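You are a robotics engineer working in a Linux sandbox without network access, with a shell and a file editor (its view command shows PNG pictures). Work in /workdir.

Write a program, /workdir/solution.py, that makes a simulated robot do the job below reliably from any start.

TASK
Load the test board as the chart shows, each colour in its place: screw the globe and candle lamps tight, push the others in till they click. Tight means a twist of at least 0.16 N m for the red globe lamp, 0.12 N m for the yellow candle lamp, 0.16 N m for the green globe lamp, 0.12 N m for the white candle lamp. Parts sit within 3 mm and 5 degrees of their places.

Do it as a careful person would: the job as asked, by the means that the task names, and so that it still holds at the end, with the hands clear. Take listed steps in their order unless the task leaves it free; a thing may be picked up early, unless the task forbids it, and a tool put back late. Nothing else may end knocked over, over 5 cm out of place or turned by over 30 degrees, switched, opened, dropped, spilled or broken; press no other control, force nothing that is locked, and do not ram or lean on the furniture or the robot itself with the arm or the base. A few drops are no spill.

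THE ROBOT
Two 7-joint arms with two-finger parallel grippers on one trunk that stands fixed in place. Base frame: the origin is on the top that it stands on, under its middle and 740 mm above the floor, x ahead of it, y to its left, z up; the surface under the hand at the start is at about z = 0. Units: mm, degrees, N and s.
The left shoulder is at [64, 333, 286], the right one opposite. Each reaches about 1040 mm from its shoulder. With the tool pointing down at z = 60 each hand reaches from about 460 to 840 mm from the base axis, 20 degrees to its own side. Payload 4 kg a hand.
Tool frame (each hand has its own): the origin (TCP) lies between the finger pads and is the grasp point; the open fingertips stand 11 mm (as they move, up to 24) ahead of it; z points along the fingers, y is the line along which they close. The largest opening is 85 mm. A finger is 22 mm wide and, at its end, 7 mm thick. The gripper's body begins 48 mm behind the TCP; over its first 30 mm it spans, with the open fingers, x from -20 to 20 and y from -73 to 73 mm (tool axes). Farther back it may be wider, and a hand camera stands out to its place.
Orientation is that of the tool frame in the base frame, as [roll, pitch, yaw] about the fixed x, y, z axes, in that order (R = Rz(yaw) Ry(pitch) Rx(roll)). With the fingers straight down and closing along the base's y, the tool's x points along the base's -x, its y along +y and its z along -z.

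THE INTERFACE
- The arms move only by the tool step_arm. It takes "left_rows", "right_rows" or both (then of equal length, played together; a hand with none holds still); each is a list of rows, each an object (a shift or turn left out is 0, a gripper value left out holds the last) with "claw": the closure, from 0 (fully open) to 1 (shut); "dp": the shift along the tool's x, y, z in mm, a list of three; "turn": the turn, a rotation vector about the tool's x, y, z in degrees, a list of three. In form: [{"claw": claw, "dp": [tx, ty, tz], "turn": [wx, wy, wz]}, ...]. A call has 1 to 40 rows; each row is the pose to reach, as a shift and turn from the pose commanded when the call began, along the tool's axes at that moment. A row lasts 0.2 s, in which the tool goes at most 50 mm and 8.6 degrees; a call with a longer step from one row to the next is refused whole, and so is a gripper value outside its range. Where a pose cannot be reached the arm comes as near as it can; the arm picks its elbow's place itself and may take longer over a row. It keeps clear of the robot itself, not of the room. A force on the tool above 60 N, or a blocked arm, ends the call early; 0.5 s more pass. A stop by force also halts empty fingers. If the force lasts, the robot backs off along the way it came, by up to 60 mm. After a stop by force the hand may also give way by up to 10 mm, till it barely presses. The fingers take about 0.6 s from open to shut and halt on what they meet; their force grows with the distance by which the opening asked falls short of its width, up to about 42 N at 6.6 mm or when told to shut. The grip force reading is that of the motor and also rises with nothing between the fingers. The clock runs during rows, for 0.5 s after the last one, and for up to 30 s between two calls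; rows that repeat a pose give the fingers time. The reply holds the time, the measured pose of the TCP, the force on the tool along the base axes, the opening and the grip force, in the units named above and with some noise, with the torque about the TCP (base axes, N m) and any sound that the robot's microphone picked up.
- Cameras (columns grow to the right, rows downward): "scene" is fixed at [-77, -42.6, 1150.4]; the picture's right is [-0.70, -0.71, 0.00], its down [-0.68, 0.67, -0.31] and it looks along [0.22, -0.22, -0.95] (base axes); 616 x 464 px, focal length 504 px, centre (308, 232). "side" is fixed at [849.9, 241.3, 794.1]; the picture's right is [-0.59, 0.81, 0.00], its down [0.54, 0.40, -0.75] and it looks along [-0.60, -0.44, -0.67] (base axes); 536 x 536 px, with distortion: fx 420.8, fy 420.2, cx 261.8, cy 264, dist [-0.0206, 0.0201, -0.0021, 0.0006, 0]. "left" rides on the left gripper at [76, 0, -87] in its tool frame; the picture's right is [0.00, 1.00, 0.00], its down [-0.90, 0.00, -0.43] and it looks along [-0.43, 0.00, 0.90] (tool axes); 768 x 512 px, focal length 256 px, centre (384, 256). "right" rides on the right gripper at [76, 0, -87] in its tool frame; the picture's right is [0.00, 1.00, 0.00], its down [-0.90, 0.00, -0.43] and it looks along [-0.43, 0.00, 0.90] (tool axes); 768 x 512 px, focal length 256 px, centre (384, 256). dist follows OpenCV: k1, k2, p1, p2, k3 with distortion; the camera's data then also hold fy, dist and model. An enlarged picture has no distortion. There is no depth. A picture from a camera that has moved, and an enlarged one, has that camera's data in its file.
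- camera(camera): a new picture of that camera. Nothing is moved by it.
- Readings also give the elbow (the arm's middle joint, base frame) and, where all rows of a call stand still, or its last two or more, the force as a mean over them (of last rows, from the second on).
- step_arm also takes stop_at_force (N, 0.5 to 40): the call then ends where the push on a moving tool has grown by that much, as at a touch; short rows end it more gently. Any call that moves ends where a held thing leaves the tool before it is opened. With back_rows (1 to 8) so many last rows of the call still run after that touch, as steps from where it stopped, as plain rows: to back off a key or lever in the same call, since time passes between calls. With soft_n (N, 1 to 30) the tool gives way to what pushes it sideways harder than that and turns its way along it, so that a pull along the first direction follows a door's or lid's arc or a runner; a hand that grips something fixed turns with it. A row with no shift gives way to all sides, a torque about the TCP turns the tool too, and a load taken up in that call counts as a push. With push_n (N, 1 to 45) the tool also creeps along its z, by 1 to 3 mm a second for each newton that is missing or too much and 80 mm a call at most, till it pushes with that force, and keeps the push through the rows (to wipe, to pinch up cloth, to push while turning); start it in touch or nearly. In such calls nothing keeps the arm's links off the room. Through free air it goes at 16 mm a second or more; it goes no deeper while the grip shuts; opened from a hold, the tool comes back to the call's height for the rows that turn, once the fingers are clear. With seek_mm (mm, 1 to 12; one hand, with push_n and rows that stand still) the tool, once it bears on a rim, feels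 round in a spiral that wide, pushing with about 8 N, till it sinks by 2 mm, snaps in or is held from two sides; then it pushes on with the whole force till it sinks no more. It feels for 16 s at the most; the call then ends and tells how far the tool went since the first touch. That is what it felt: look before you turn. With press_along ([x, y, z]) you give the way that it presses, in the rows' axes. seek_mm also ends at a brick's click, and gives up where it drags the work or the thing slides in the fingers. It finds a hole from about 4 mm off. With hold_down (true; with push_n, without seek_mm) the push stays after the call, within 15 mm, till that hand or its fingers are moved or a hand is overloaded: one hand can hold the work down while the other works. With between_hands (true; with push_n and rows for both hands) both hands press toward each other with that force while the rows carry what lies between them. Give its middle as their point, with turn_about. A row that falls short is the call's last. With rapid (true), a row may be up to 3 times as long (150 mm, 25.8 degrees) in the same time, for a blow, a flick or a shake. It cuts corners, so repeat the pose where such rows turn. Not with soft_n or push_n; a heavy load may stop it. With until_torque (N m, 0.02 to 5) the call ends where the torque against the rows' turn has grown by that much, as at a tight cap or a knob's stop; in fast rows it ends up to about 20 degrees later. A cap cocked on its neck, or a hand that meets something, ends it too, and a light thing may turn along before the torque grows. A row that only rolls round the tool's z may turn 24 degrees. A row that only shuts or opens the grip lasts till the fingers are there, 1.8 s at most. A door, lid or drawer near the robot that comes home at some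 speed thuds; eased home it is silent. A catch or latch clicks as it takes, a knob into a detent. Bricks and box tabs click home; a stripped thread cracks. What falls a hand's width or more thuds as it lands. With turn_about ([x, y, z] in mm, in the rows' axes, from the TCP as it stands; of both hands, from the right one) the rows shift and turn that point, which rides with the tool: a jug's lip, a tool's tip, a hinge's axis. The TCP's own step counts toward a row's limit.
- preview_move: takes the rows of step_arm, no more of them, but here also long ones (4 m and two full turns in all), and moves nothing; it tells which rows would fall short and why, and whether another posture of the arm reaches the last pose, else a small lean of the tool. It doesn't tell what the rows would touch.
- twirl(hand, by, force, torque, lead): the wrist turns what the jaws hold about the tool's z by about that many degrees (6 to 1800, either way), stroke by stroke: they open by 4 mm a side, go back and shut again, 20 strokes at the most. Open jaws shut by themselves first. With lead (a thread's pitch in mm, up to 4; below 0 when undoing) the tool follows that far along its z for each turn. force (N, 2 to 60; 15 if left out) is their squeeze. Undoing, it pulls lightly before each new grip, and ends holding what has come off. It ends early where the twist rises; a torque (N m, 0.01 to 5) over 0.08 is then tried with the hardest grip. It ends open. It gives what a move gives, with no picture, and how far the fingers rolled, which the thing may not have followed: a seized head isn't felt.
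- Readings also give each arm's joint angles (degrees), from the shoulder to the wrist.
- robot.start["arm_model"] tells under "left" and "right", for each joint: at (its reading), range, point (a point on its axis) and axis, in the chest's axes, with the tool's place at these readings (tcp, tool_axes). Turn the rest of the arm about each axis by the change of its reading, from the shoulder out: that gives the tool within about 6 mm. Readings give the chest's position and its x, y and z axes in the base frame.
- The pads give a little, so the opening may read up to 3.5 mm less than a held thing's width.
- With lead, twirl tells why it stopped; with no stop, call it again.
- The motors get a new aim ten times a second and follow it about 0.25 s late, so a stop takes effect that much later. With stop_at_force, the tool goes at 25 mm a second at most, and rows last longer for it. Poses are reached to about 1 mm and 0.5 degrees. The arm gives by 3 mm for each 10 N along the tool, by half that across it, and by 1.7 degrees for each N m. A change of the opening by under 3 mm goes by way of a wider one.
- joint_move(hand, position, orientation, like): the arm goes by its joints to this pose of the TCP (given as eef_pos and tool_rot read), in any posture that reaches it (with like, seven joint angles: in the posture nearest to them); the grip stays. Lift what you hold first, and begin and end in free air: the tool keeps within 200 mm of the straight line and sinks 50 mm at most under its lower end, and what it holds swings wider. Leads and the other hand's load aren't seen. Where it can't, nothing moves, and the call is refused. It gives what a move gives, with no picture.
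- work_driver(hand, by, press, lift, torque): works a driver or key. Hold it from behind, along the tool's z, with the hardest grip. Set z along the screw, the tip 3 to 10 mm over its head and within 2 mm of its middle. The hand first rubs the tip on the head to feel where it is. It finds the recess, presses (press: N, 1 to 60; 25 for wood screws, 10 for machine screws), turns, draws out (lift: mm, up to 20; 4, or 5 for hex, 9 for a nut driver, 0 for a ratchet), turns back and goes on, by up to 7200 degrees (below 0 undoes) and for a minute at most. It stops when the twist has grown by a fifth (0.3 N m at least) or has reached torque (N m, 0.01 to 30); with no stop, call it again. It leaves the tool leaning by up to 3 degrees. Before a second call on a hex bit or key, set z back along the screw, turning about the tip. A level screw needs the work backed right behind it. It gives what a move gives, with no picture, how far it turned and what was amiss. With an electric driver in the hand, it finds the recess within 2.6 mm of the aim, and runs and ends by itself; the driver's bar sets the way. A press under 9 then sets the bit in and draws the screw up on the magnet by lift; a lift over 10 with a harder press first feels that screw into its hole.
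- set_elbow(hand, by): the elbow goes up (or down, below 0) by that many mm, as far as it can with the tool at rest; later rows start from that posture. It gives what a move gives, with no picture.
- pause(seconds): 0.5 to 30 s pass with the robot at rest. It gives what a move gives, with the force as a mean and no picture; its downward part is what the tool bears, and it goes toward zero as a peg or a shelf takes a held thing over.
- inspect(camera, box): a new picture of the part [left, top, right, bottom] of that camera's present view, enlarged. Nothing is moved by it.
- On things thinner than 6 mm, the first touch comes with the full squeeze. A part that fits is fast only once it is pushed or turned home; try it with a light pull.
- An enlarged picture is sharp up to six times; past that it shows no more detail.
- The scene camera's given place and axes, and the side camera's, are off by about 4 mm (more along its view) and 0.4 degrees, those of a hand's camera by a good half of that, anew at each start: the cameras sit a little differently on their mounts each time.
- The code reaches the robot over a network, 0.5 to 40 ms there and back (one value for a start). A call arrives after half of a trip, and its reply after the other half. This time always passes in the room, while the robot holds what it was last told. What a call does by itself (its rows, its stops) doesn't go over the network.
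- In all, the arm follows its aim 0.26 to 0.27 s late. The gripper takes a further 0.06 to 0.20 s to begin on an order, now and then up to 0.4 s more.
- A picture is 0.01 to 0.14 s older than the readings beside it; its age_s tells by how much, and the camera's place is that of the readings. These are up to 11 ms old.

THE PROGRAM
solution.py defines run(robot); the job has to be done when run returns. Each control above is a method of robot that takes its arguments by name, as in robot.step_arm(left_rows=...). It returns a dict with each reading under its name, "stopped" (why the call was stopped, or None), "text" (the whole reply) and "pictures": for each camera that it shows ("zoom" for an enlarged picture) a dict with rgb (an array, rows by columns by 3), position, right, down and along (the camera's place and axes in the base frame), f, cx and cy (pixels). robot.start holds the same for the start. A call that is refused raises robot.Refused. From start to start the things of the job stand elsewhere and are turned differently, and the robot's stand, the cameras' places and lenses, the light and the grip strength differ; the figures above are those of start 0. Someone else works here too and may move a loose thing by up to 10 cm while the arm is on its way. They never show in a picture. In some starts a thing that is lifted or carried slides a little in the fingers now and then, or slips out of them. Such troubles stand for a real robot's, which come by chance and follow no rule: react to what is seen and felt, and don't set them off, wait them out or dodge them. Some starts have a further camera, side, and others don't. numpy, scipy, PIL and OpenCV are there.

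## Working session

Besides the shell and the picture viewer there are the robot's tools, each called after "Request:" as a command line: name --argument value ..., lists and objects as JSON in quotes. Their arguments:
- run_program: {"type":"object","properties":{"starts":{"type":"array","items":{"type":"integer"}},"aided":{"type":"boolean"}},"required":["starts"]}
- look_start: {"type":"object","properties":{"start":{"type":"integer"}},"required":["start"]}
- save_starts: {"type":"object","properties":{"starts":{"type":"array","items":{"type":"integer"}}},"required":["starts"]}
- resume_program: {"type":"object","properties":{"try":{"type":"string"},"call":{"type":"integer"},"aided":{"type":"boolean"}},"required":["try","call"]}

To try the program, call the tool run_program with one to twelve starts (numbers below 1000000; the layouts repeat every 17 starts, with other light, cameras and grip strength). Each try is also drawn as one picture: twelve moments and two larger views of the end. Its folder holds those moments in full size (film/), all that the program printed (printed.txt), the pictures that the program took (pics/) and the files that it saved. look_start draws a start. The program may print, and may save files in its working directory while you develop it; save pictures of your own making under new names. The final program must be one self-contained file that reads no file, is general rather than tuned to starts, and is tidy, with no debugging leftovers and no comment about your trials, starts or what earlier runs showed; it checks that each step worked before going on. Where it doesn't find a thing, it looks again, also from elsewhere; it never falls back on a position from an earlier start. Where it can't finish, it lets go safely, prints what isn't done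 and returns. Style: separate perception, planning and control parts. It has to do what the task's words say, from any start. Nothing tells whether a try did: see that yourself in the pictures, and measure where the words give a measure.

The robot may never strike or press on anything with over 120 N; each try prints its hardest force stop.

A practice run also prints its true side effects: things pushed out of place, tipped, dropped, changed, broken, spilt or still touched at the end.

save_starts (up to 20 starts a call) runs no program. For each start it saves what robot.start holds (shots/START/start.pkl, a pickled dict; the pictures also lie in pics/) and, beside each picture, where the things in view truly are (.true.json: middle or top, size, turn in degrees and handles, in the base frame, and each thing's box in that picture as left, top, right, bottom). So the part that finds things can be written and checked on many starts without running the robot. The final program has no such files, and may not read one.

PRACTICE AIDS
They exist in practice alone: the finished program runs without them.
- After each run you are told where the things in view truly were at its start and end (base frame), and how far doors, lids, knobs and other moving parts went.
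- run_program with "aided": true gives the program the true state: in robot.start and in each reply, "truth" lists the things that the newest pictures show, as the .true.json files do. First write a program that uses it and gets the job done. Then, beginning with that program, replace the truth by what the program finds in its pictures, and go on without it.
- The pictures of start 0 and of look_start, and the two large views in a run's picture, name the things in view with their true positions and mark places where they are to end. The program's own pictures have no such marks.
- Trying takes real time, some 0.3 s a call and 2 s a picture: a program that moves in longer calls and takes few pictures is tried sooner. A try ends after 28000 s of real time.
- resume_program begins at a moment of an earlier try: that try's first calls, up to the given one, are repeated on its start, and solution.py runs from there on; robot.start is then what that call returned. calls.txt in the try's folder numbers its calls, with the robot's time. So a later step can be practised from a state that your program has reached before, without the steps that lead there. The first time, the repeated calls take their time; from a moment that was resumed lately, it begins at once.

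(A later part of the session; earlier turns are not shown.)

```bash
cd /workdir; ls; wc -l src/*.py; cat src/00_base.py src/10_shapes.py src/15_world.py
```

```text
bak
dev
mont.py
mont2.py
pics
runs
shots
solution.py
src
start0
tools_ls.py
v
   175 src/00_base.py
   223 src/10_shapes.py
    91 src/15_world.py
   124 src/20_view.py
   183 src/22_search.py
   213 src/24_fit.py
    90 src/26_lamps.py
    70 src/28_measure.py
    16 src/40_head.py
   102 src/41_arm.py
   111 src/42_route.py
    71 src/44_looks.py
   153 src/46_grasps.py
   123 src/48_sockets.py
   187 src/60_control.py
   212 src/70_scout.py
   270 src/74_loader.py
    48 src/78_run.py
  2462 total
"""Loads a lamp test board as its chart shows, with two arms and their hand cameras.

Parts of this file: geometry and the shapes of things, perception, planning, control, the job.
Lengths are in mm, angles in degrees, and a pose is a 4 x 4 matrix in the robot's base frame.
"""
import collections
import contextlib
import copy
import functools
import heapq
import itertools
from dataclasses import dataclass, field, replace

import cv2
import numpy as np
from scipy import ndimage
from scipy.optimize import least_squares
from scipy.spatial import ConvexHull
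from scipy.spatial.transform import Rotation

# ======================================================================================
# Geometry
# ======================================================================================

X_AXIS, Y_AXIS, UP = np.eye(3)
SIDES = ("left", "right")


def first(pair):
    return pair[0]


def norm(v):
    return np.linalg.norm(v, axis=-1)


def unit(v):
    return v / np.maximum(norm(v), 1e-9)[..., None]


def wrap(angle, period=360.0):
    return (angle + period / 2) % period - period / 2


def heading(v):
    return np.degrees(np.arctan2(v[..., 1], v[..., 0]))


def angle_between(a, b):
    return np.degrees(np.arccos(np.clip((unit(a) * unit(b)).sum(-1), -1, 1)))


def pose(position=(0, 0, 0), axes=np.eye(3)):
    result = np.eye(4)
    result[:3, :3], result[:3, 3] = axes, position
    return result


def turn(vector, about=(0, 0, 0)):
    """The turn by a rotation vector about a point."""
    axes = cv2.Rodrigues(np.radians(np.asarray(vector, float)))[0]
    return pose(about - axes @ about, axes)


def turn_vector(T):
    return Rotation.from_matrix(T[:3, :3]).as_rotvec(degrees=True)


def swing(a, b):
    """Rotation vector of the smallest turn that takes direction a to b."""
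    axis = np.cross(a, b)
    return unit(axis if norm(axis) > 1e-9 else np.cross(a, (0.3, 0.5, 0.8))) * angle_between(a, b)


def flat_pose(x, y, yaw=0.0, z=0.0):
    return pose((x, y, z)) @ turn(UP * yaw)


def raised(T, height):
    return pose(UP * height) @ T


def inverse(T):
    return pose(-T[:3, 3] @ T[:3, :3], T[:3, :3].T)


def place(T, points):
    """Points given in the frame T (or in each of a stack of frames), in the outer frame."""
    points = np.asarray(points, float)
    shift = T[..., :3, 3]
    return points @ np.swapaxes(T[..., :3, :3], -1, -2) + (shift if points.ndim == 1 else shift[..., None, :])


def grid(*axes):
    return np.stack(np.meshgrid(*axes, indexing="ij"), -1).reshape(-1, len(axes)).astype(float)


def spaced(low, high, step):
    return np.linspace(low, high, int(np.ceil((high - low) / step)) + 1)


@dataclass(eq=False)
class Solid:
    """A box or a cylinder along its z, grown all round by a radius."""
    pose: np.ndarray
    half: tuple
    radius: float = 0.0
    round: bool = False

    def moved(self, T):
        return Solid(T @ self.pose, self.half, self.radius, self.round)

    def grown(self, margin):
        return replace(self, radius=self.radius + margin)

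    def distance(self, points):
        local = np.abs((points - self.pose[:3, 3]) @ self.pose[:3, :3])
        if self.round:
            beyond = np.stack([norm(local[..., :2]) - self.half[0], local[..., 2] - self.half[2]], -1)
        else:
            beyond = local - self.half
        return norm(np.maximum(beyond, 0)) + np.minimum(beyond.max(-1), 0) - self.radius

    def corners(self):
        """Points whose convex hull is the solid, or a little more."""
        if self.round or self.radius:
            around = np.radians(np.arange(0, 360, 22.5))
            r, h = self.half[0] + self.radius, self.half[2] + 0.7 * self.radius
            return place(self.pose, [(r * np.cos(a), r * np.sin(a), z) for a in around for z in (-h, h)])
        return place(self.pose, grid(*[(-h, h) for h in self.half]))


def box(x, y, z):
    """The box between two bounds on each axis."""
    bounds = np.array([x, y, z], float)
    return Solid(pose(bounds.mean(1)), tuple(np.ptp(bounds, axis=1) / 2))


def cylinder(radius, z, x=0.0, y=0.0):
    return Solid(pose((x, y, np.mean(z))), (radius, radius, np.ptp(z) / 2), round=True)


def rod(a, b, radius):
    along = np.subtract(b, a)
    return Solid(pose(np.add(a, b) / 2) @ turn(swing(UP, along)), (0, 0, norm(along) / 2), radius)


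class Obstacles:
    """A set of solids that tells how far points are from them."""

    def __init__(self, solids):
        self.solids = list(solids)
        centres = np.array([s.pose[:3, 3] for s in self.solids]).reshape(-1, 3)
        reach = np.array([np.abs(s.pose[:3, :3]) @ s.half + s.radius for s in self.solids]).reshape(-1, 3)
        self.low, self.high = centres - reach, centres + reach

    def distance(self, points, limit=30.0):
        """The distance of each point from the nearest solid, up to a limit."""
        flat = points.reshape(-1, 3)
        result = np.full(len(flat), float(limit))
        x, y, z = np.ascontiguousarray(flat.T)
        near = (self.low - limit < flat.max(0)).all(1) & (self.high + limit > flat.min(0)).all(1)
        for i in np.flatnonzero(near):
            low, high = self.low[i] - limit, self.high[i] + limit
            close = np.flatnonzero((z < high[2]) & (y > low[1]) & (y < high[1]) & (x > low[0]) & (x < high[0]))
            if len(close):
                result[close] = np.minimum(result[close], self.solids[i].distance(flat[close]))
        return result.reshape(points.shape[:-1])

    def hides(self, eye, points):
        """Whether a solid lies between an eye (or each of a column of eyes) and each of the points."""
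        shares = np.linspace(0, 1, 60)[1:-1, None] ** 1.5
        return (self.distance(points[..., None, :] + shares * (eye - points)[..., None, :], 1.0) < 0).any(-1)


# ======================================================================================
# The shapes of the lamps, of the things around them and of the robot's hands
# ======================================================================================

@dataclass(eq=False)
class Piece:
    """A convex piece of a lamp. Its finish is a colour's name, or "own" for the lamp's colour."""
    finish: str
    corners: np.ndarray
    solids: list

    def hull(self):
        return ConvexHull(self.corners)

    def contains(self, points):
        return (points @ self.hull.equations[:, :3].T + self.hull.equations[:, 3]).max(1) < 0


def lathed(finish, profile, x=0.0):
    """A round piece, given by (height, radius) pairs."""
    around = np.radians(np.arange(0, 360, 10))
    corners = np.array([(x + r * np.cos(a), r * np.sin(a), z) for z, r in profile for a in around])
    heights, radii = np.transpose(profile)
    cuts = spaced(heights[0], heights[-1], 9.0 if np.ptp(radii) > 5 else 100.0)
    solids = [cylinder(np.interp(np.linspace(a, b, 5), heights, radii).max(), (a, b), x)
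              for a, b in zip(cuts, cuts[1:])]
    return Piece(finish, corners, solids)


def block(finish, length, width, heights, x=0.0, rounding=0.0):
    solid = box((x - length / 2, x + length / 2), (-width / 2, width / 2), heights)
    outward = unit(grid(*[(0, 1, 2)] * 3)[1:]) if rounding else np.zeros((1, 3))
    corners = (solid.half + rounding * (outward - 1)) * grid(*[(-1, 1)] * 3)[:, None]
    return Piece(finish, place(solid.pose, corners.reshape(-1, 3)), [solid])


@dataclass(eq=False)
class Hold:
    """Where the jaws can close on a lamp."""
    width: float
    heights: tuple              # along the lamp, the best first
    directions: tuple = ()      # from the lamp's x, where its shape sets them
    flat: bool = False          # whether the jaws turn the lamp until its flats lie on them
    cost: float = 0.0

    @property
    def on_base(self):
        """Whether it is on the part that goes into the socket, and so only good for moving the lamp aside."""
        return self.heights[0] < 20


@dataclass(eq=False)
class Kind:
    """A type of lamp. Its frame starts at the tip of its base: z runs to its top, x along its plug."""
    name: str
    colours: tuple
    pieces: list
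    holds: list
    socket_top: float
    socket_half: tuple      # outer half sizes of the socket, across and along the board
    lead: float = 0.0       # of its thread; 0 for a lamp that is pushed in
    tight: float = 0.0      # the least twist that counts as tight, N m
    plug_top: float = 0.0   # of a round lamp whose turn shows only in its plug
    lying_tilt: float = 90.0
    steady: bool = False    # whether it stays standing when it is put down

    def corners(self):
        return np.vstack([piece.corners for piece in self.pieces])

    def length(self):
        return self.corners[:, 2].max()

    def heart(self):
        """The middle of the largest piece that has the lamp's colour."""
        own = max((p.corners for p in self.pieces if p.finish == "own"), key=lambda c: np.ptp(c, axis=0).prod())
        return UP * (0.6 * own[:, 2].min() + 0.4 * own[:, 2].max())

    def solids(self):
        return [solid for piece in self.pieces for solid in piece.solids]

    def surface(self):
        """Points spread evenly over its surface, with the outward direction and the finish at each."""
        random, parts = np.random.default_rng(0), []
        for piece in self.pieces:
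            triangles = piece.corners[piece.hull.simplices]
            areas = norm(np.cross(triangles[:, 1] - triangles[:, 0], triangles[:, 2] - triangles[:, 0])) / 2
            picked = random.choice(len(areas), int(areas.sum() / 2), p=areas / areas.sum())
            points = np.einsum("nk,nkj->nj", random.dirichlet((1, 1, 1), len(picked)), triangles[picked])
            normals = piece.hull.equations[picked, :3]
            bare = ~np.any([other.contains(points + 0.5 * normals) for other in self.pieces], axis=0)
            parts.append((points[bare], normals[bare], np.full(bare.sum(), piece.finish, object)))
        points, normals, finishes = map(np.concatenate, zip(*parts))
        picked, distance = [], np.full(len(points), np.inf)
        while len(picked) < 160:
            picked.append(distance.argmax())
            distance = np.minimum(distance, norm(points - points[picked[-1]]))
        return points[picked], normals[picked], finishes[picked]

    def skin(self):
        """Points for collision checks."""
        return np.vstack([self.surface[0], self.corners[::7]])


GLOBE = Kind(
    "globe", ("red", "green"),
    [lathed("metal", [(0, 4.5), (1.5, 5.5), (4, 9), (7, 12), (8.5, 13), (26, 13)]),
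     lathed("own", [(26, 13), (32, 13.7)]),
     lathed("own", [(32, 13.7), (40, 15.5)]),
     lathed("own", [(40, 15.5), (47, 19)]),
     lathed("own", [(47, 19), (55, 22.7), (59.5, 24), (64, 24.2), (69.5, 23), (74.5, 20.9), (79.5, 17.5),
                    (85, 11.3), (87.3, 5.5), (88, 0.1)])],
    holds=[Hold(48.5, (63.5,)), Hold(26, (15,), cost=2)],
    socket_top=50.0, socket_half=(21, 21), lead=3.6, tight=0.16, lying_tilt=78.0)
CANDLE = Kind(
    "candle", ("yellow", "white"),
    [lathed("metal", [(0, 3), (3, 4.3), (6, 6.3), (8, 6.9), (23, 6.9)]),
     lathed("own", [(23, 8.2), (29, 10.3)]),
     lathed("own", [(29, 10.3), (37, 15), (44, 17), (50, 17.5), (58, 17), (66, 15.2), (75, 12.2), (84.3, 8.4),
                    (91.2, 4.8), (93.6, 3.1), (94.5, 0.5)])],
    holds=[Hold(34.5, (51,)), Hold(13.8, (11,), cost=2)],
    socket_top=49.0, socket_half=(15, 15), lead=2.8, tight=0.12, lying_tilt=96.0)
TUBE = Kind(
    "tube", ("black", "teal"),
    [block("own", 15.6, 12.3, (0, 16)), block("own", 32, 17.6, (16, 36.5), rounding=3.8)]
    + [lathed("white", [(36.3, 6.05), (95, 6.05), (98, 5.3), (100.2, 3.1), (101, 0.1)], x) for x in (-7.2, 7.2)],
    holds=[Hold(12.4, (78, 60), (90, 270), flat=True), Hold(27, (78, 60), (0, 180), cost=0.5),
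           Hold(32.4, (33,), (0, 180), flat=True, cost=0.5), Hold(15.6, (-2,), (0, 180), flat=True, cost=2)],
    socket_top=43.5, socket_half=(12, 19), lying_tilt=93.0, steady=True)
CAPSULE = Kind(
    "capsule", ("pink", "purple"),
    [block("white", 13, 5, (0, 12.5)), lathed("white", [(12.5, 8.4), (24, 8.4)]),
     lathed("own", [(24, 8), (50, 8), (53.5, 7.3), (56.2, 5.2), (57.6, 2.6), (58, 0.1)])],
    holds=[Hold(16.4, (41, 46))], socket_top=40.6, socket_half=(9, 13), plug_top=12.0)
SPOT = Kind(
    "spot", ("blue", "orange"),
    [block("metal", 1.6, 1.6, (0, 7), x) for x in (-2.65, 2.65)]
    + [block("white", 15.6, 9.8, (7.4, 18)), lathed("mirror", [(17.8, 9.3), (25.6, 16.9), (34, 21.4), (39.5, 24)]),
       lathed("own", [(39.5, 25.1), (46.4, 25.1)]), lathed("metal", [(46.4, 25), (47, 25)]),
       lathed("own", [(47, 22.3), (47.1, 22.3)])],
    holds=[Hold(48.3, (43.5,), tuple(range(15, 360, 30)), flat=True)],
    socket_top=43.0, socket_half=(11, 14), plug_top=17.0, lying_tilt=64.0)
KINDS = (GLOBE, CANDLE, SPOT, CAPSULE, TUBE)
TWIN = {a: b for kind in KINDS for a, b in (kind.colours, kind.colours[::-1])}     # the other colour of the same kind

# The board's frame: x from its front row to its back row, y to the left along the rows.
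BOARD_HALF, BOARD_TOP = (80.0, 187.5), 22.0
SEAT_HEIGHT = 28.0      # of the tip of a lamp that is home
THREAD_TURNS = 3.0      # from where a thread takes to where it is home
SOCKETS = ([(kind, -38.0, 150.0 - 60 * i) for i, kind in enumerate((TUBE, CAPSULE, SPOT, CAPSULE, SPOT, TUBE))]
           + [(kind, 38.0, 126.0 - 84 * i) for i, kind in enumerate((GLOBE, CANDLE, GLOBE, CANDLE))])
BOARD_SOLIDS = [box((-BOARD_HALF[0], BOARD_HALF[0]), (-BOARD_HALF[1], BOARD_HALF[1]), (0, BOARD_TOP))]
SOCKET_SOLIDS = [cylinder(k.socket_half[0], (BOARD_TOP, k.socket_top), x, y) if k.lead else
                 box((x - k.socket_half[0], x + k.socket_half[0]), (y - k.socket_half[1], y + k.socket_half[1]),
                     (BOARD_TOP, k.socket_top)) for k, x, y in SOCKETS]

# The chart is an A3 sheet on a slanted stand. On the sheet x runs up the slope and y to the left.
SHEET = pose((-97, 0, 0)) @ turn(Y_AXIS * -60)
SHEET_X, SHEET_HALF_WIDTH = (4.0, 308.0), 210.0
CHART_SOLIDS = [box(SHEET_X, (-210, 210), (-70, 1)).moved(SHEET), box((-15, 105), (-210, 210), (0, 140))]
CHART_CELLS = ([({TUBE: 86.0, CAPSULE: 102.0, SPOT: 107.0}[kind], y * 1.067) for kind, _, y in SOCKETS[:6]]
               + [(221.0, y * 1.067) for _, _, y in SOCKETS[6:]])      # the drawing for each socket

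CARRIER_HALF, CARRIER_TOP = (66.0, 92.0), 6.0
CARRIER_HOLDERS = ((37, -60, 20), (37, 0, 14), (37, 60, 20), (-34, -35, 14), (-34, 35, 14))
CARRIER_SOLIDS = ([box((-66, 66), (-92, 92), (0, CARRIER_TOP))]
                  + [box((x - r, x + r), (y - r, y + r), (0, 25)) for x, y, r in CARRIER_HOLDERS])
CRATE_HALF, CRATE_TOP = (85.0, 130.0), 90.0
CRATE_SOLIDS = [box((-85, 85), (-130, 130), (0, CRATE_TOP))]

# The trunk's post stands at the origin. The bench has a low back board, and walls may stand beside it.
POST_SOLIDS = [cylinder(51, (0, 38)), box((-46, 46), (-32, 32), (30, 58)), cylinder(30, (50, 90)),
               box((-115, 67), (-31, 31), (83, 104)), rod((-3, 0, 100), (-180, 0, 500), 24)]
BENCH_X, BENCH_HALF_WIDTH = (-100.0, 725.0), 650.0

PAD_HALF_WIDTH, PAD_LENGTH, FULL_OPENING = 11.0, 37.5, 85.0
HAND_CAMERA = pose((76, 0, -87), np.array([(0, 1, 0), (-0.9026, 0, -0.4304), (-0.4304, 0, 0.9026)]).T)
HAND_PICTURE, HAND_FOCAL = np.array([768, 512]), 256.0


def fingertip(opening):
    """How far the fingertips stand ahead of the TCP."""
    return np.sqrt(57.0 ** 2 - (opening / 2 - 4.5) ** 2) - 32.3


def hand_parts(opening):
    """The hand as prisms in the tool frame: (x bounds, outline in y and z). The two pads come first."""
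    t, h = fingertip(opening), opening / 2
    finger = [(11.0, [(h, t), (h + 7, t), (h + 7, t - PAD_LENGTH), (h, t - PAD_LENGTH)]),
              (8.0, [(h + 7, t - 5), (h + 13, t - 8), (h + 14, t - 38), (h + 7, t - 38)]),
              (19.5, [(h + 1, t - 39), (h + 13, t - 39), (19, -88), (7, -88)]),
              (14.0, [(h + 7, t - 38), (h + 20, t - 40), (h + 32, t - 52), (68 + h / 8, -68 - h / 5),
                      (64, -100), (30, -100)])]
    parts = [((-x, x), np.multiply(outline, (side, 1))) for x, outline in finger for side in (1, -1)]
    for x, y, z in (((-20, 20), 36, (-50, -80)), ((-39, 39), 39, (-75, -140)), ((-62, -39), 20, (-80, -125))):
        parts.append((x, np.array([(-y, z[0]), (y, z[0]), (y, z[1]), (-y, z[1])], float)))
    return parts


@functools.lru_cache(maxsize=None)
def hand_points(opening):
    """Points on the surface of the hand, its camera and the wrist, for collision checks."""
    mounts = [((58, 96), 18, (-76, -116)), ((39, 60), 12, (-100, -135)), ((35, 80), 47, (-138, -180))]
    mounts = [(x, np.array([(-y, z[0]), (y, z[0]), (y, z[1]), (-y, z[1])], float)) for x, y, z in mounts]
    points = []
    for i, (x, outline) in enumerate(hand_parts(opening) + mounts):
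        step = 6.0 if i < 4 else 13.0
        rim = np.vstack([np.linspace(a, b, int(norm(b - a) / step) + 1, endpoint=False)
                         for a, b in zip(outline, np.roll(outline, -1, 0))])
        face = [p for p in grid(*[spaced(a, b, step) for a, b in zip(outline.min(0), outline.max(0))])
                if cv2.pointPolygonTest(outline.astype(np.float32), tuple(p), True) > 3]
        points += [(a, *p) for a in spaced(*x, step + 2) for p in rim] + [(a, *p) for a in x for p in face]
    around = np.radians(np.arange(0, 360, 24))
    points += [(45 * np.cos(a), 45 * np.sin(a), -z) for a in around for z in range(140, 270, 20)]
    return np.array(points)


FEW_TRIES, MANY_TRIES, MOST_TRIES = 3, 6, 10     # setbacks with one lamp


@dataclass(eq=False)
class Lamp:
    kind: Kind
    colour: str
    pose: np.ndarray = None     # None while its place is not known
    last_seen: np.ndarray = None
    socket: int = None
    threaded: bool = False      # whether its thread has taken in its socket
    felt_home: bool = False     # whether it has clicked in or got tight
    done: bool = False
    blocked: bool = False       # whether no way to move it was found with the other lamps where they are
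    tries: int = 0

    def __str__(self):
        return f"{self.colour} {self.kind.name} lamp"

    @property
    def points(self):
        return place(self.pose, self.kind.surface[0][:40])

    def lose(self, position=None):
        """Forgets its pose, and keeps the place near which to look for it."""
        self.last_seen = place(self.pose, self.kind.heart) if position is None else position
        self.pose, self.threaded, self.done = None, False, False


def stands(T):
    return T[2, 2] > 0.99


def straightened(T, about):
    """A pose that is nearly upright made exactly so; any other pose as it is."""
    return turn(swing(T[:3, 2], UP), place(T, about)) @ T if stands(T) else T


@dataclass(eq=False)
class World:
    """What is known about the things on the bench."""
    columns: list               # the solids on which the arms stand
    board: np.ndarray = None
    chart: np.ndarray = None
    crate: np.ndarray = None
    carriers: list = field(default_factory=list)
    lamps: list = field(default_factory=lambda: [Lamp(k, colour) for k in KINDS for colour in k.colours])

    def seat(self, lamp):
        """The pose of a lamp that is home in its socket."""
        _, x, y = SOCKETS[lamp.socket]
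        return self.board @ flat_pose(x, y, 90, SEAT_HEIGHT)

    def twin(self, lamp):
        return next(other for other in self.lamps if other.colour == TWIN[lamp.colour])

    def height_in_socket(self, lamp):
        """How far a lamp that stands in its own socket is above its seat; None if it is elsewhere."""
        offset = lamp.pose[:3, 3] - self.seat(lamp)[:3, 3]
        inside = norm(offset[:2]) < 5 and lamp.pose[2, 3] < lamp.kind.socket_top - 4 and lamp.pose[2, 2] > 0.97
        return offset[2] if inside else None

    def is_early(self, lamp):
        """Whether a lamp is one to push in while there are still lamps to screw in."""
        return not lamp.kind.lead and any(other.kind.lead and not other.done and other.tries < MANY_TRIES
                                          and not other.blocked for other in self.lamps)

    def lies_by_threads(self, lamp):
        """Whether a lamp lies where it would be hard to get at once the threaded sockets are loaded."""
        threads = place(self.board, [(x, y, 0) for kind, x, y in SOCKETS if kind.lead])
        return not stands(lamp.pose) and norm((lamp.points[:, None] - threads)[..., :2]).min() < 110

    def solids(self, without=(), socket=None, board=True):
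        """All solids on the bench, leaving out some lamps, the socket with a number, or the whole board."""
        sockets = [solid for i, solid in enumerate(SOCKET_SOLIDS) if i != socket]
        things = [(self.board if board else None, BOARD_SOLIDS + sockets)]
        things += [(self.chart, CHART_SOLIDS), (self.crate, CRATE_SOLIDS)]
        things += [(carrier, CARRIER_SOLIDS) for carrier in self.carriers]
        things += [(lamp.pose, lamp.kind.solids) for lamp in self.lamps if lamp not in without]
        return POST_SOLIDS + [solid.moved(T) for T, solids in things if T is not None for solid in solids]

    def surroundings(self):
        """The bench itself, the space beyond its left end, and space in which things not yet found may be."""
        solids = [box((-500, 1500), (-2000, 2000), (-100, 0)), box((BENCH_X[1], 800), (-2000, 2000), (0, 100))]
        if self.board is not None:
            solids.append(box((-500, 1500), self.board[1, 3] + BENCH_HALF_WIDTH + np.array([50, 500]), (0, 1500)))
        if self.chart is None:
            solids.append(box((440, 800), (-2000, 2000), (0, 270)))
        return solids
```

```bash
cd /workdir; cat src/40_head.py src/41_arm.py src/42_route.py src/44_looks.py
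```

```text
# ======================================================================================
# Planning
# ======================================================================================

ROW_SHIFT, ROW_TURN = 45.0, 8.0     # the most that the tool moves in one row
SURVEY_HEIGHT, SWING_HEIGHT = 340.0, 400.0
PARKING_RADIUS, PARKING_HEIGHT = 250.0, 460.0     # of an idle hand, from its arm's foot
LOOK_HEIGHTS = (160.0, 240.0, SURVEY_HEIGHT)
LEANS = (0, *(sign * a for a in (12, 24, 36, 45, 54, 63, 76, 90, 110) for sign in (1, -1)))     # of the tool on a lamp
LIFT, HOVER = 20.0, 40.0            # how far a lamp is above its first and its last place when it is carried
EASY, AWKWARD = 2.0, 6.5            # costs of a transfer
DISAPPROVED = 4.0                   # the further cost of one on which the robot foresees trouble
ROBOT_MARGIN = 9.0                  # that the robot keeps between a hand and its own parts
RELEASE_GAP = 12.0                  # by which the jaws open to let go


class ArmModel:
    """The kinematics of one arm. It predicts the postures that the arm takes along a path."""

    def __init__(self, start, side):
        model = start["arm_model"][side]
        chest = pose(start["chest position"], np.transpose(start["chest axes"]))
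        self.zero, self.limits = np.array(model["at"]), np.array(model["range"])
        self.points = place(chest, model["point"])
        self.axes = unit(np.array(model["axis"]) @ chest[:3, :3].T)
        self.tool = chest @ pose(model["tcp"], np.transpose(model["tool_axes"]))
        self.foot = self.points[0] * (1, 1, 0)
        self.shoulder = self.foot + UP * self.points[1, 2]
        self.upper, self.fore, self.last = norm(np.diff([*self.points[1::2], self.tool[:3, 3]], axis=0))
        self.column = cylinder(48, (0, self.shoulder[2]), *self.foot[:2])
        self.own_space = cylinder(100, (self.shoulder[2] - 60, 700), *self.foot[:2])     # where its upper arm is

    def forward(self, joints):
        """The tool's pose, and a point on each joint's axis with its direction."""
        turns = Rotation.from_rotvec(self.axes * np.radians(joints - self.zero)[:, None]).as_matrix()
        points, axes, R, shift = np.empty((7, 3)), np.empty((7, 3)), np.eye(3), np.zeros(3)
        for i in range(7):
            points[i], axes[i] = R @ self.points[i] + shift, R @ self.axes[i]
            R = R @ turns[i]
            shift = points[i] - R @ self.points[i]
        return pose(shift, R) @ self.tool, points, axes

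    def follow(self, joints, path):
        """Joint angles at the end of a path and (shoulder, elbow, wrist) along it, or None if it fails."""
        joints, bones = np.array(joints, float), []
        low, high = self.limits.T + np.array([[2.0], [-2.0]])
        low, high = np.minimum(low, joints), np.maximum(high, joints)
        tool, points, axes = self.forward(joints)
        for goal in path:
            before = joints
            for attempt in range(5):
                error = np.r_[(goal[:3, 3] - tool[:3, 3]) / 1000,
                              cv2.Rodrigues(goal[:3, :3] @ tool[:3, :3].T)[0].ravel()]
                if norm(error[:3]) < 0.001 and norm(error[3:]) < 0.005:
                    break
                free = np.ones(7)
                free[[0, 2, 4]] = ((joints > low) & (joints < high))[[0, 2, 4]] | (attempt == 0)
                J = np.r_[np.cross(axes, tool[:3, 3] - points).T / 1000, axes.T] * free
                step = np.degrees(J.T @ np.linalg.solve(J @ J.T + 1e-6 * np.eye(6), error))
                joints = joints + step
                joints[[0, 2, 4]] = np.clip(joints, low, high)[[0, 2, 4]]
                tool, points, axes = self.forward(joints)
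            else:
                return None
            if (joints < low).any() or (joints > high).any() or np.abs(joints - before).max() > 45:
                return None
            bones.append(points[1::2])
        return joints, np.array(bones)

    def strain(self, tools):
        """How near tool poses take the arm to its limits with the elbow up: 0 is easy, from 1 on it fails."""
        along = tools[..., :3, 2]
        reach = tools[..., :3, 3] - self.last * along - self.shoulder
        length, line = norm(reach), unit(reach)
        part = (self.upper ** 2 - self.fore ** 2 + length ** 2) / (2 * length)
        height = np.sqrt(np.maximum(self.upper ** 2 - part ** 2, 0))
        elbow = line * part[..., None] + unit(UP - line * line[..., 2:]) * height[..., None]
        bend = angle_between(reach - elbow, along)
        return np.max([(290 - length) / 38, (length - 670) / 55, (bend - 95) / 20, (22 - bend) / 30,
                       (np.abs(self.roll(tools)) - 110) / 62, 0 * length], axis=0)

    def roll(self, tools):
        """The tool's roll from the easiest one, in which its camera faces away from the arm's foot."""
        along, camera = tools[..., :3, 2], tools[..., :3, 0]
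        level = camera - (along - UP) * (camera[..., 2] / (along[..., 2] - 1))[..., None]
        return wrap(heading(tools[..., :3, 3] - self.last * along - self.foot) - heading(level))

    def upright(self, position, roll=0.0):
        """The tool pose at a position with the fingers straight down."""
        return pose(position) @ turn(UP * (heading(position - self.foot) - roll)) @ turn(X_AXIS * 180)

    def posture(self, tool):
        """Joint angles with the elbow up for an easy tool pose."""
        ahead = np.array([0, 10, 0, 90, 0, 80, 0.0])
        return self.follow(ahead, sweep(self.forward(ahead)[0], tool, pivot=self.foot))[0]

    def viewpoints(self):
        """Easy tool poses above the bench from which to look."""
        places = [self.foot + place(turn(UP * bearing), (radius, 0, height)) for bearing in range(-100, 101, 10)
                  for radius in range(260, 680, 45) for height in LOOK_HEIGHTS]
        tools = np.array([self.upright(position, roll) for position in places for roll in range(-120, 121, 30)])
        return tools[(self.strain(tools) < 0.5) & (tools[:, 0, 3] > 60)]

    def elbow_drop(self, joints):
        """How far the elbow is swung from its highest place, in degrees."""
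        shoulder, elbow, wrist = self.forward(joints)[1][1::2]
        line = unit(wrist - shoulder)
        return angle_between(np.cross(line, elbow - shoulder), np.cross(line, UP))

    def solids(self, joints):
        """The arm above its column, with the hand."""
        tool, points, _ = self.forward(joints)
        chain = [*points[1::2], place(tool, (0, 0, -95))]
        return ([rod(a, b, r) for a, b, r in zip(chain, chain[1:], (58, 52, 46))]
                + [box((-22, 22), (-75, 75), (-100, 24)).moved(tool), box((0, 96), (-47, 47), (-180, -76)).moved(tool)])


def sweep(a, b, extra_turns=0, pivot=None, shift=ROW_SHIFT, angle=ROW_TURN):
    """Tool poses from a (left out) to b: straight, or on an arc round a pivot."""
    lean = swing(a[:3, 2], b[:3, 2])
    twist = turn_vector(inverse(turn(lean) @ a) @ b)[2] + 360 * extra_turns
    if pivot is None:
        def position(s):
            return a[:3, 3] + s * (b[:3, 3] - a[:3, 3])
    else:
        p, q = a[:3, 3] - pivot, b[:3, 3] - pivot

        def position(s):
            radius, height, bearing = np.dot((1 - s, s), [(norm(v[:2]), v[2], heading(v)) for v in (p, q)])
            return pivot + place(turn(UP * bearing), (radius, 0, height))
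    speed = 8 * norm(np.diff([position(s) for s in np.linspace(0, 1, 9)], axis=0)).max()
    count = int(np.ceil(max(speed / shift, np.hypot(norm(lean), twist) / angle, 1)))
    return [pose(position(s), (turn(lean * s) @ a @ turn(UP * twist * s))[:3, :3])
            for s in np.arange(1, count + 1) / count]


@dataclass(eq=False)
class ArmState:
    tool: np.ndarray
    joints: np.ndarray
    opening: float


class Router:
    """Finds paths that an arm can follow clear of the things, of the robot's post and of the other arm.
    approves(path) is a second opinion on a path that starts from the arm's present state."""

    def __init__(self, world, model, other_arm, without=(), socket=None, approves=lambda path: True):
        self.model, self.approves = model, approves
        things = world.solids(without, socket) + world.surroundings()
        robot = list(other_arm) + world.columns
        self.for_links = Obstacles(things + [solid for solid in robot if solid is not model.column])
        self.for_hand = Obstacles(things + [solid.grown(ROBOT_MARGIN) for solid in robot] + [model.own_space])

    def with_solids(self, solids):
        router = copy.copy(self)
        router.for_hand = Obstacles(self.for_hand.solids + solids)
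        return router

    def clearance(self, tools, opening, load=None, limit=15.0):
        """The least distance from any obstacle of the hand, with the points of its load, at these poses."""
        points = hand_points(round(opening))
        if load is not None:
            points = np.vstack([points, load])
        return self.for_hand.distance(place(np.asarray(tools), points), limit).min()

    def follow(self, joints, path):
        """The joint angles at the end of a path, or None if the arm can't follow it with its links clear."""
        result = self.model.follow(joints, path)
        if result is None:
            return None
        joints, bones = result
        shares = np.linspace(0, 1, 9)[:, None, None, None]
        links = bones[:, :2] + shares * (bones[:, 1:] - bones[:, :2])
        return joints if self.for_links.distance(links, 75.0).min() > 70 else None

    def routes(self, state, goal, load=None):
        """Yields paths that go up or down to some level, cross there and go on to a goal, as (poses, last joint
        angles). Between two high poses they may cross directly."""
        start = state.tool
        low, high = sorted((start[2, 3], goal[2, 3]))
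        high = min(high, SURVEY_HEIGHT)
        levels = [high + rise for rise in (0, 25, 50, 80, 120, 170, 230, 300) if high + rise < 450]
        levels += list(spaced(low, high, 70)[-2::-1]) if high > low + 50 else []
        corners = [(start, goal)] * int(low > LOOK_HEIGHTS[0] - 10)
        corners += [(raised(start, z - start[2, 3]), raised(goal, z - goal[2, 3])) for z in levels]
        for margin, (a, b) in itertools.product((12.0, 5.0), corners):
            if self.clearance([a, b], state.opening, load) < margin:
                continue
            for turns, pivot in itertools.product(self.turn_choices(a, b), (None, self.model.foot)):
                crossing = sweep(a, b, turns, pivot)
                if self.model.strain(np.array(crossing)).max() > 1.3:
                    continue
                if self.clearance(sweep(a, b, turns, pivot, 20, 12), state.opening, load) < margin:
                    continue
                path = sweep(start, a) + [a] if abs(a[2, 3] - start[2, 3]) > 1 else []
                path += crossing + ([b] + sweep(b, goal) if abs(b[2, 3] - goal[2, 3]) > 1 else [])
                joints = self.follow(state.joints, path)
                if joints is not None:
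                    yield path, joints

    def route(self, state, goal, load=None):
        return next(self.routes(state, goal, load), None)

    def way_to(self, state, goal, load=None):
        """A path from the arm's present state to a goal, an approved one if possible; or None."""
        paths, others = itertools.tee(path for path, _ in itertools.islice(self.routes(state, goal, load), 6))
        return next(filter(self.approves, paths), None) or next(others, None)

    @staticmethod
    def turn_choices(a, b):
        """The short way round, then the long way round."""
        twist = turn_vector(inverse(turn(swing(a[:3, 2], b[:3, 2])) @ a) @ b)[2]
        return 0, -1 if twist > 0 else 1

    def first_reachable(self, state, goals, count=12):
        """The path to the first of some goals that is clear and has a route, or None."""
        clear = (goal for goal in goals if self.clearance([goal], state.opening, limit=25.0) > 20)
        routes = (self.route(state, goal) for goal in itertools.islice(clear, count))
        return next((route[0] for route in routes if route and self.approves(route[0])), None)

    def effort(self, state, tools):
        """About how many seconds it takes to get to each of some tool poses."""
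        shift = tools[:, :3, 3] - state.tool[:3, 3]
        roll = np.abs(self.model.roll(tools) - self.model.roll(state.tool))
        return np.maximum(norm(shift[:, :2]) / 200, roll / 40) + np.abs(shift[:, 2]) / 200


@functools.lru_cache(maxsize=None)
def free_field():
    """For each pixel of a hand camera, how many pixels away the picture's rim or the open fingers are."""
    picture = dict(f=HAND_FOCAL, cx=HAND_PICTURE[0] / 2, cy=HAND_PICTURE[1] / 2, rgb=np.zeros((*HAND_PICTURE[::-1], 3)))
    free = ~View(picture, Optics(HAND_CAMERA), opening=FULL_OPENING).covered
    return ndimage.distance_transform_edt(np.pad(free[1:-1, 1:-1], 1))


def foresee(tools, points):
    """For each tool pose and each point: the room around it in the hand camera's picture (mm), and its depth."""
    cameras = tools @ HAND_CAMERA
    local = (points - cameras[:, None, :3, 3]) @ cameras[:, :3, :3]
    depth = np.maximum(local[..., 2], 1.0)
    pixels = np.clip(HAND_FOCAL * local[..., :2] / depth[..., None] + HAND_PICTURE / 2, 0, HAND_PICTURE - 1).astype(int)
    return free_field()[pixels[..., 1], pixels[..., 0]] * depth / HAND_FOCAL, depth


def zoom_frame(tool, points, margin):
    """The part of a hand camera's picture that shows some points with a margin: [left, top, right, bottom]."""
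    local = place(inverse(tool @ HAND_CAMERA), points)
    scale = HAND_FOCAL / np.maximum(local[:, 2:], 20.0)
    pixels = local[:, :2] * scale + HAND_PICTURE / 2
    low, high = (pixels - margin * scale).min(0), (pixels + margin * scale).max(0)
    size = np.round(HAND_PICTURE * np.clip(((high - low) / HAND_PICTURE).max(), 1 / 6, 1))
    corner = np.round(np.clip((low + high - size) / 2, 0, HAND_PICTURE - size))
    return [int(value) for value in (*corner, *(corner + size))]


def plan_overview(router, state, cells, need, visited):
    """A path to the viewpoint that best shows the cells still in need of a look, or None."""
    tools = router.model.viewpoints
    tools = tools[tools[:, 2, 3] == SURVEY_HEIGHT]
    room, depth = foresee(tools, cells)
    steep = angle_between((tools @ HAND_CAMERA)[:, None, :3, 3] - cells, UP) < 55
    gain = ((room > 25) & (depth < 560) & steep) @ need
    for tool in visited:
        gain *= np.clip(norm(tools[:, :3, 3] - tool[:3, 3]) / 150, 0.2, 1)
    order = np.argsort(-gain / (6 + router.effort(state, tools)))
    return router.first_reachable(state, tools[order[gain[order] > 0.06 * len(cells)]])


def plan_look(router, state, points, slant, earlier, blockers, details):
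    """A path to a viewpoint that shows some points from close by at about a slant from above, or None. Some details
    should not be hidden. Slanted looks come from other sides than the earlier views; steep ones have the camera
    turned otherwise."""
    tools, centre = router.model.viewpoints, points.mean(0)
    cameras = tools @ HAND_CAMERA
    sight = cameras[:, :3, 3] - centre
    cost = 0.25 * router.effort(state, tools) + norm(sight) / 160 + ((angle_between(sight, UP) - slant) / 12) ** 2
    for view in earlier:
        cost += 4 * (norm(cameras[:, :3, 3] - view.eye) < 60)
        if slant > 30:
            cost += 2.5 * np.cos(np.radians(heading(sight) - heading(view.eye - centre))) ** 2
        else:
            cost += 4 * np.maximum(cameras[:, :3, 0] @ view.pose[:3, 0], 0)
    cost[foresee(tools, points)[0].min(1) < 20] = np.inf
    best = [i for i in np.argsort(cost)[:300] if cost[i] < np.inf]
    if not best:
        return None
    hidden = blockers.hides(cameras[best, None, :3, 3], details).mean(1)
    return router.first_reachable(state, tools[best][np.argsort(cost[best] + 7 * hidden)])


def plan_parking(world, model):
    """The state in which an idle arm is least in the way: drawn up, and turned outward as far as there is room."""
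    room = Obstacles(world.surroundings())
    for bearing in np.sign(model.foot[1]) * np.arange(60, -11, -10) * (world.board is not None):
        tool = model.upright(model.foot + place(turn(UP * bearing), (PARKING_RADIUS, 0, PARKING_HEIGHT)))
        if room.distance(place(tool, hand_points(round(FULL_OPENING)))).min() > 25:
            break
    return ArmState(tool, model.posture(tool), FULL_OPENING)
```

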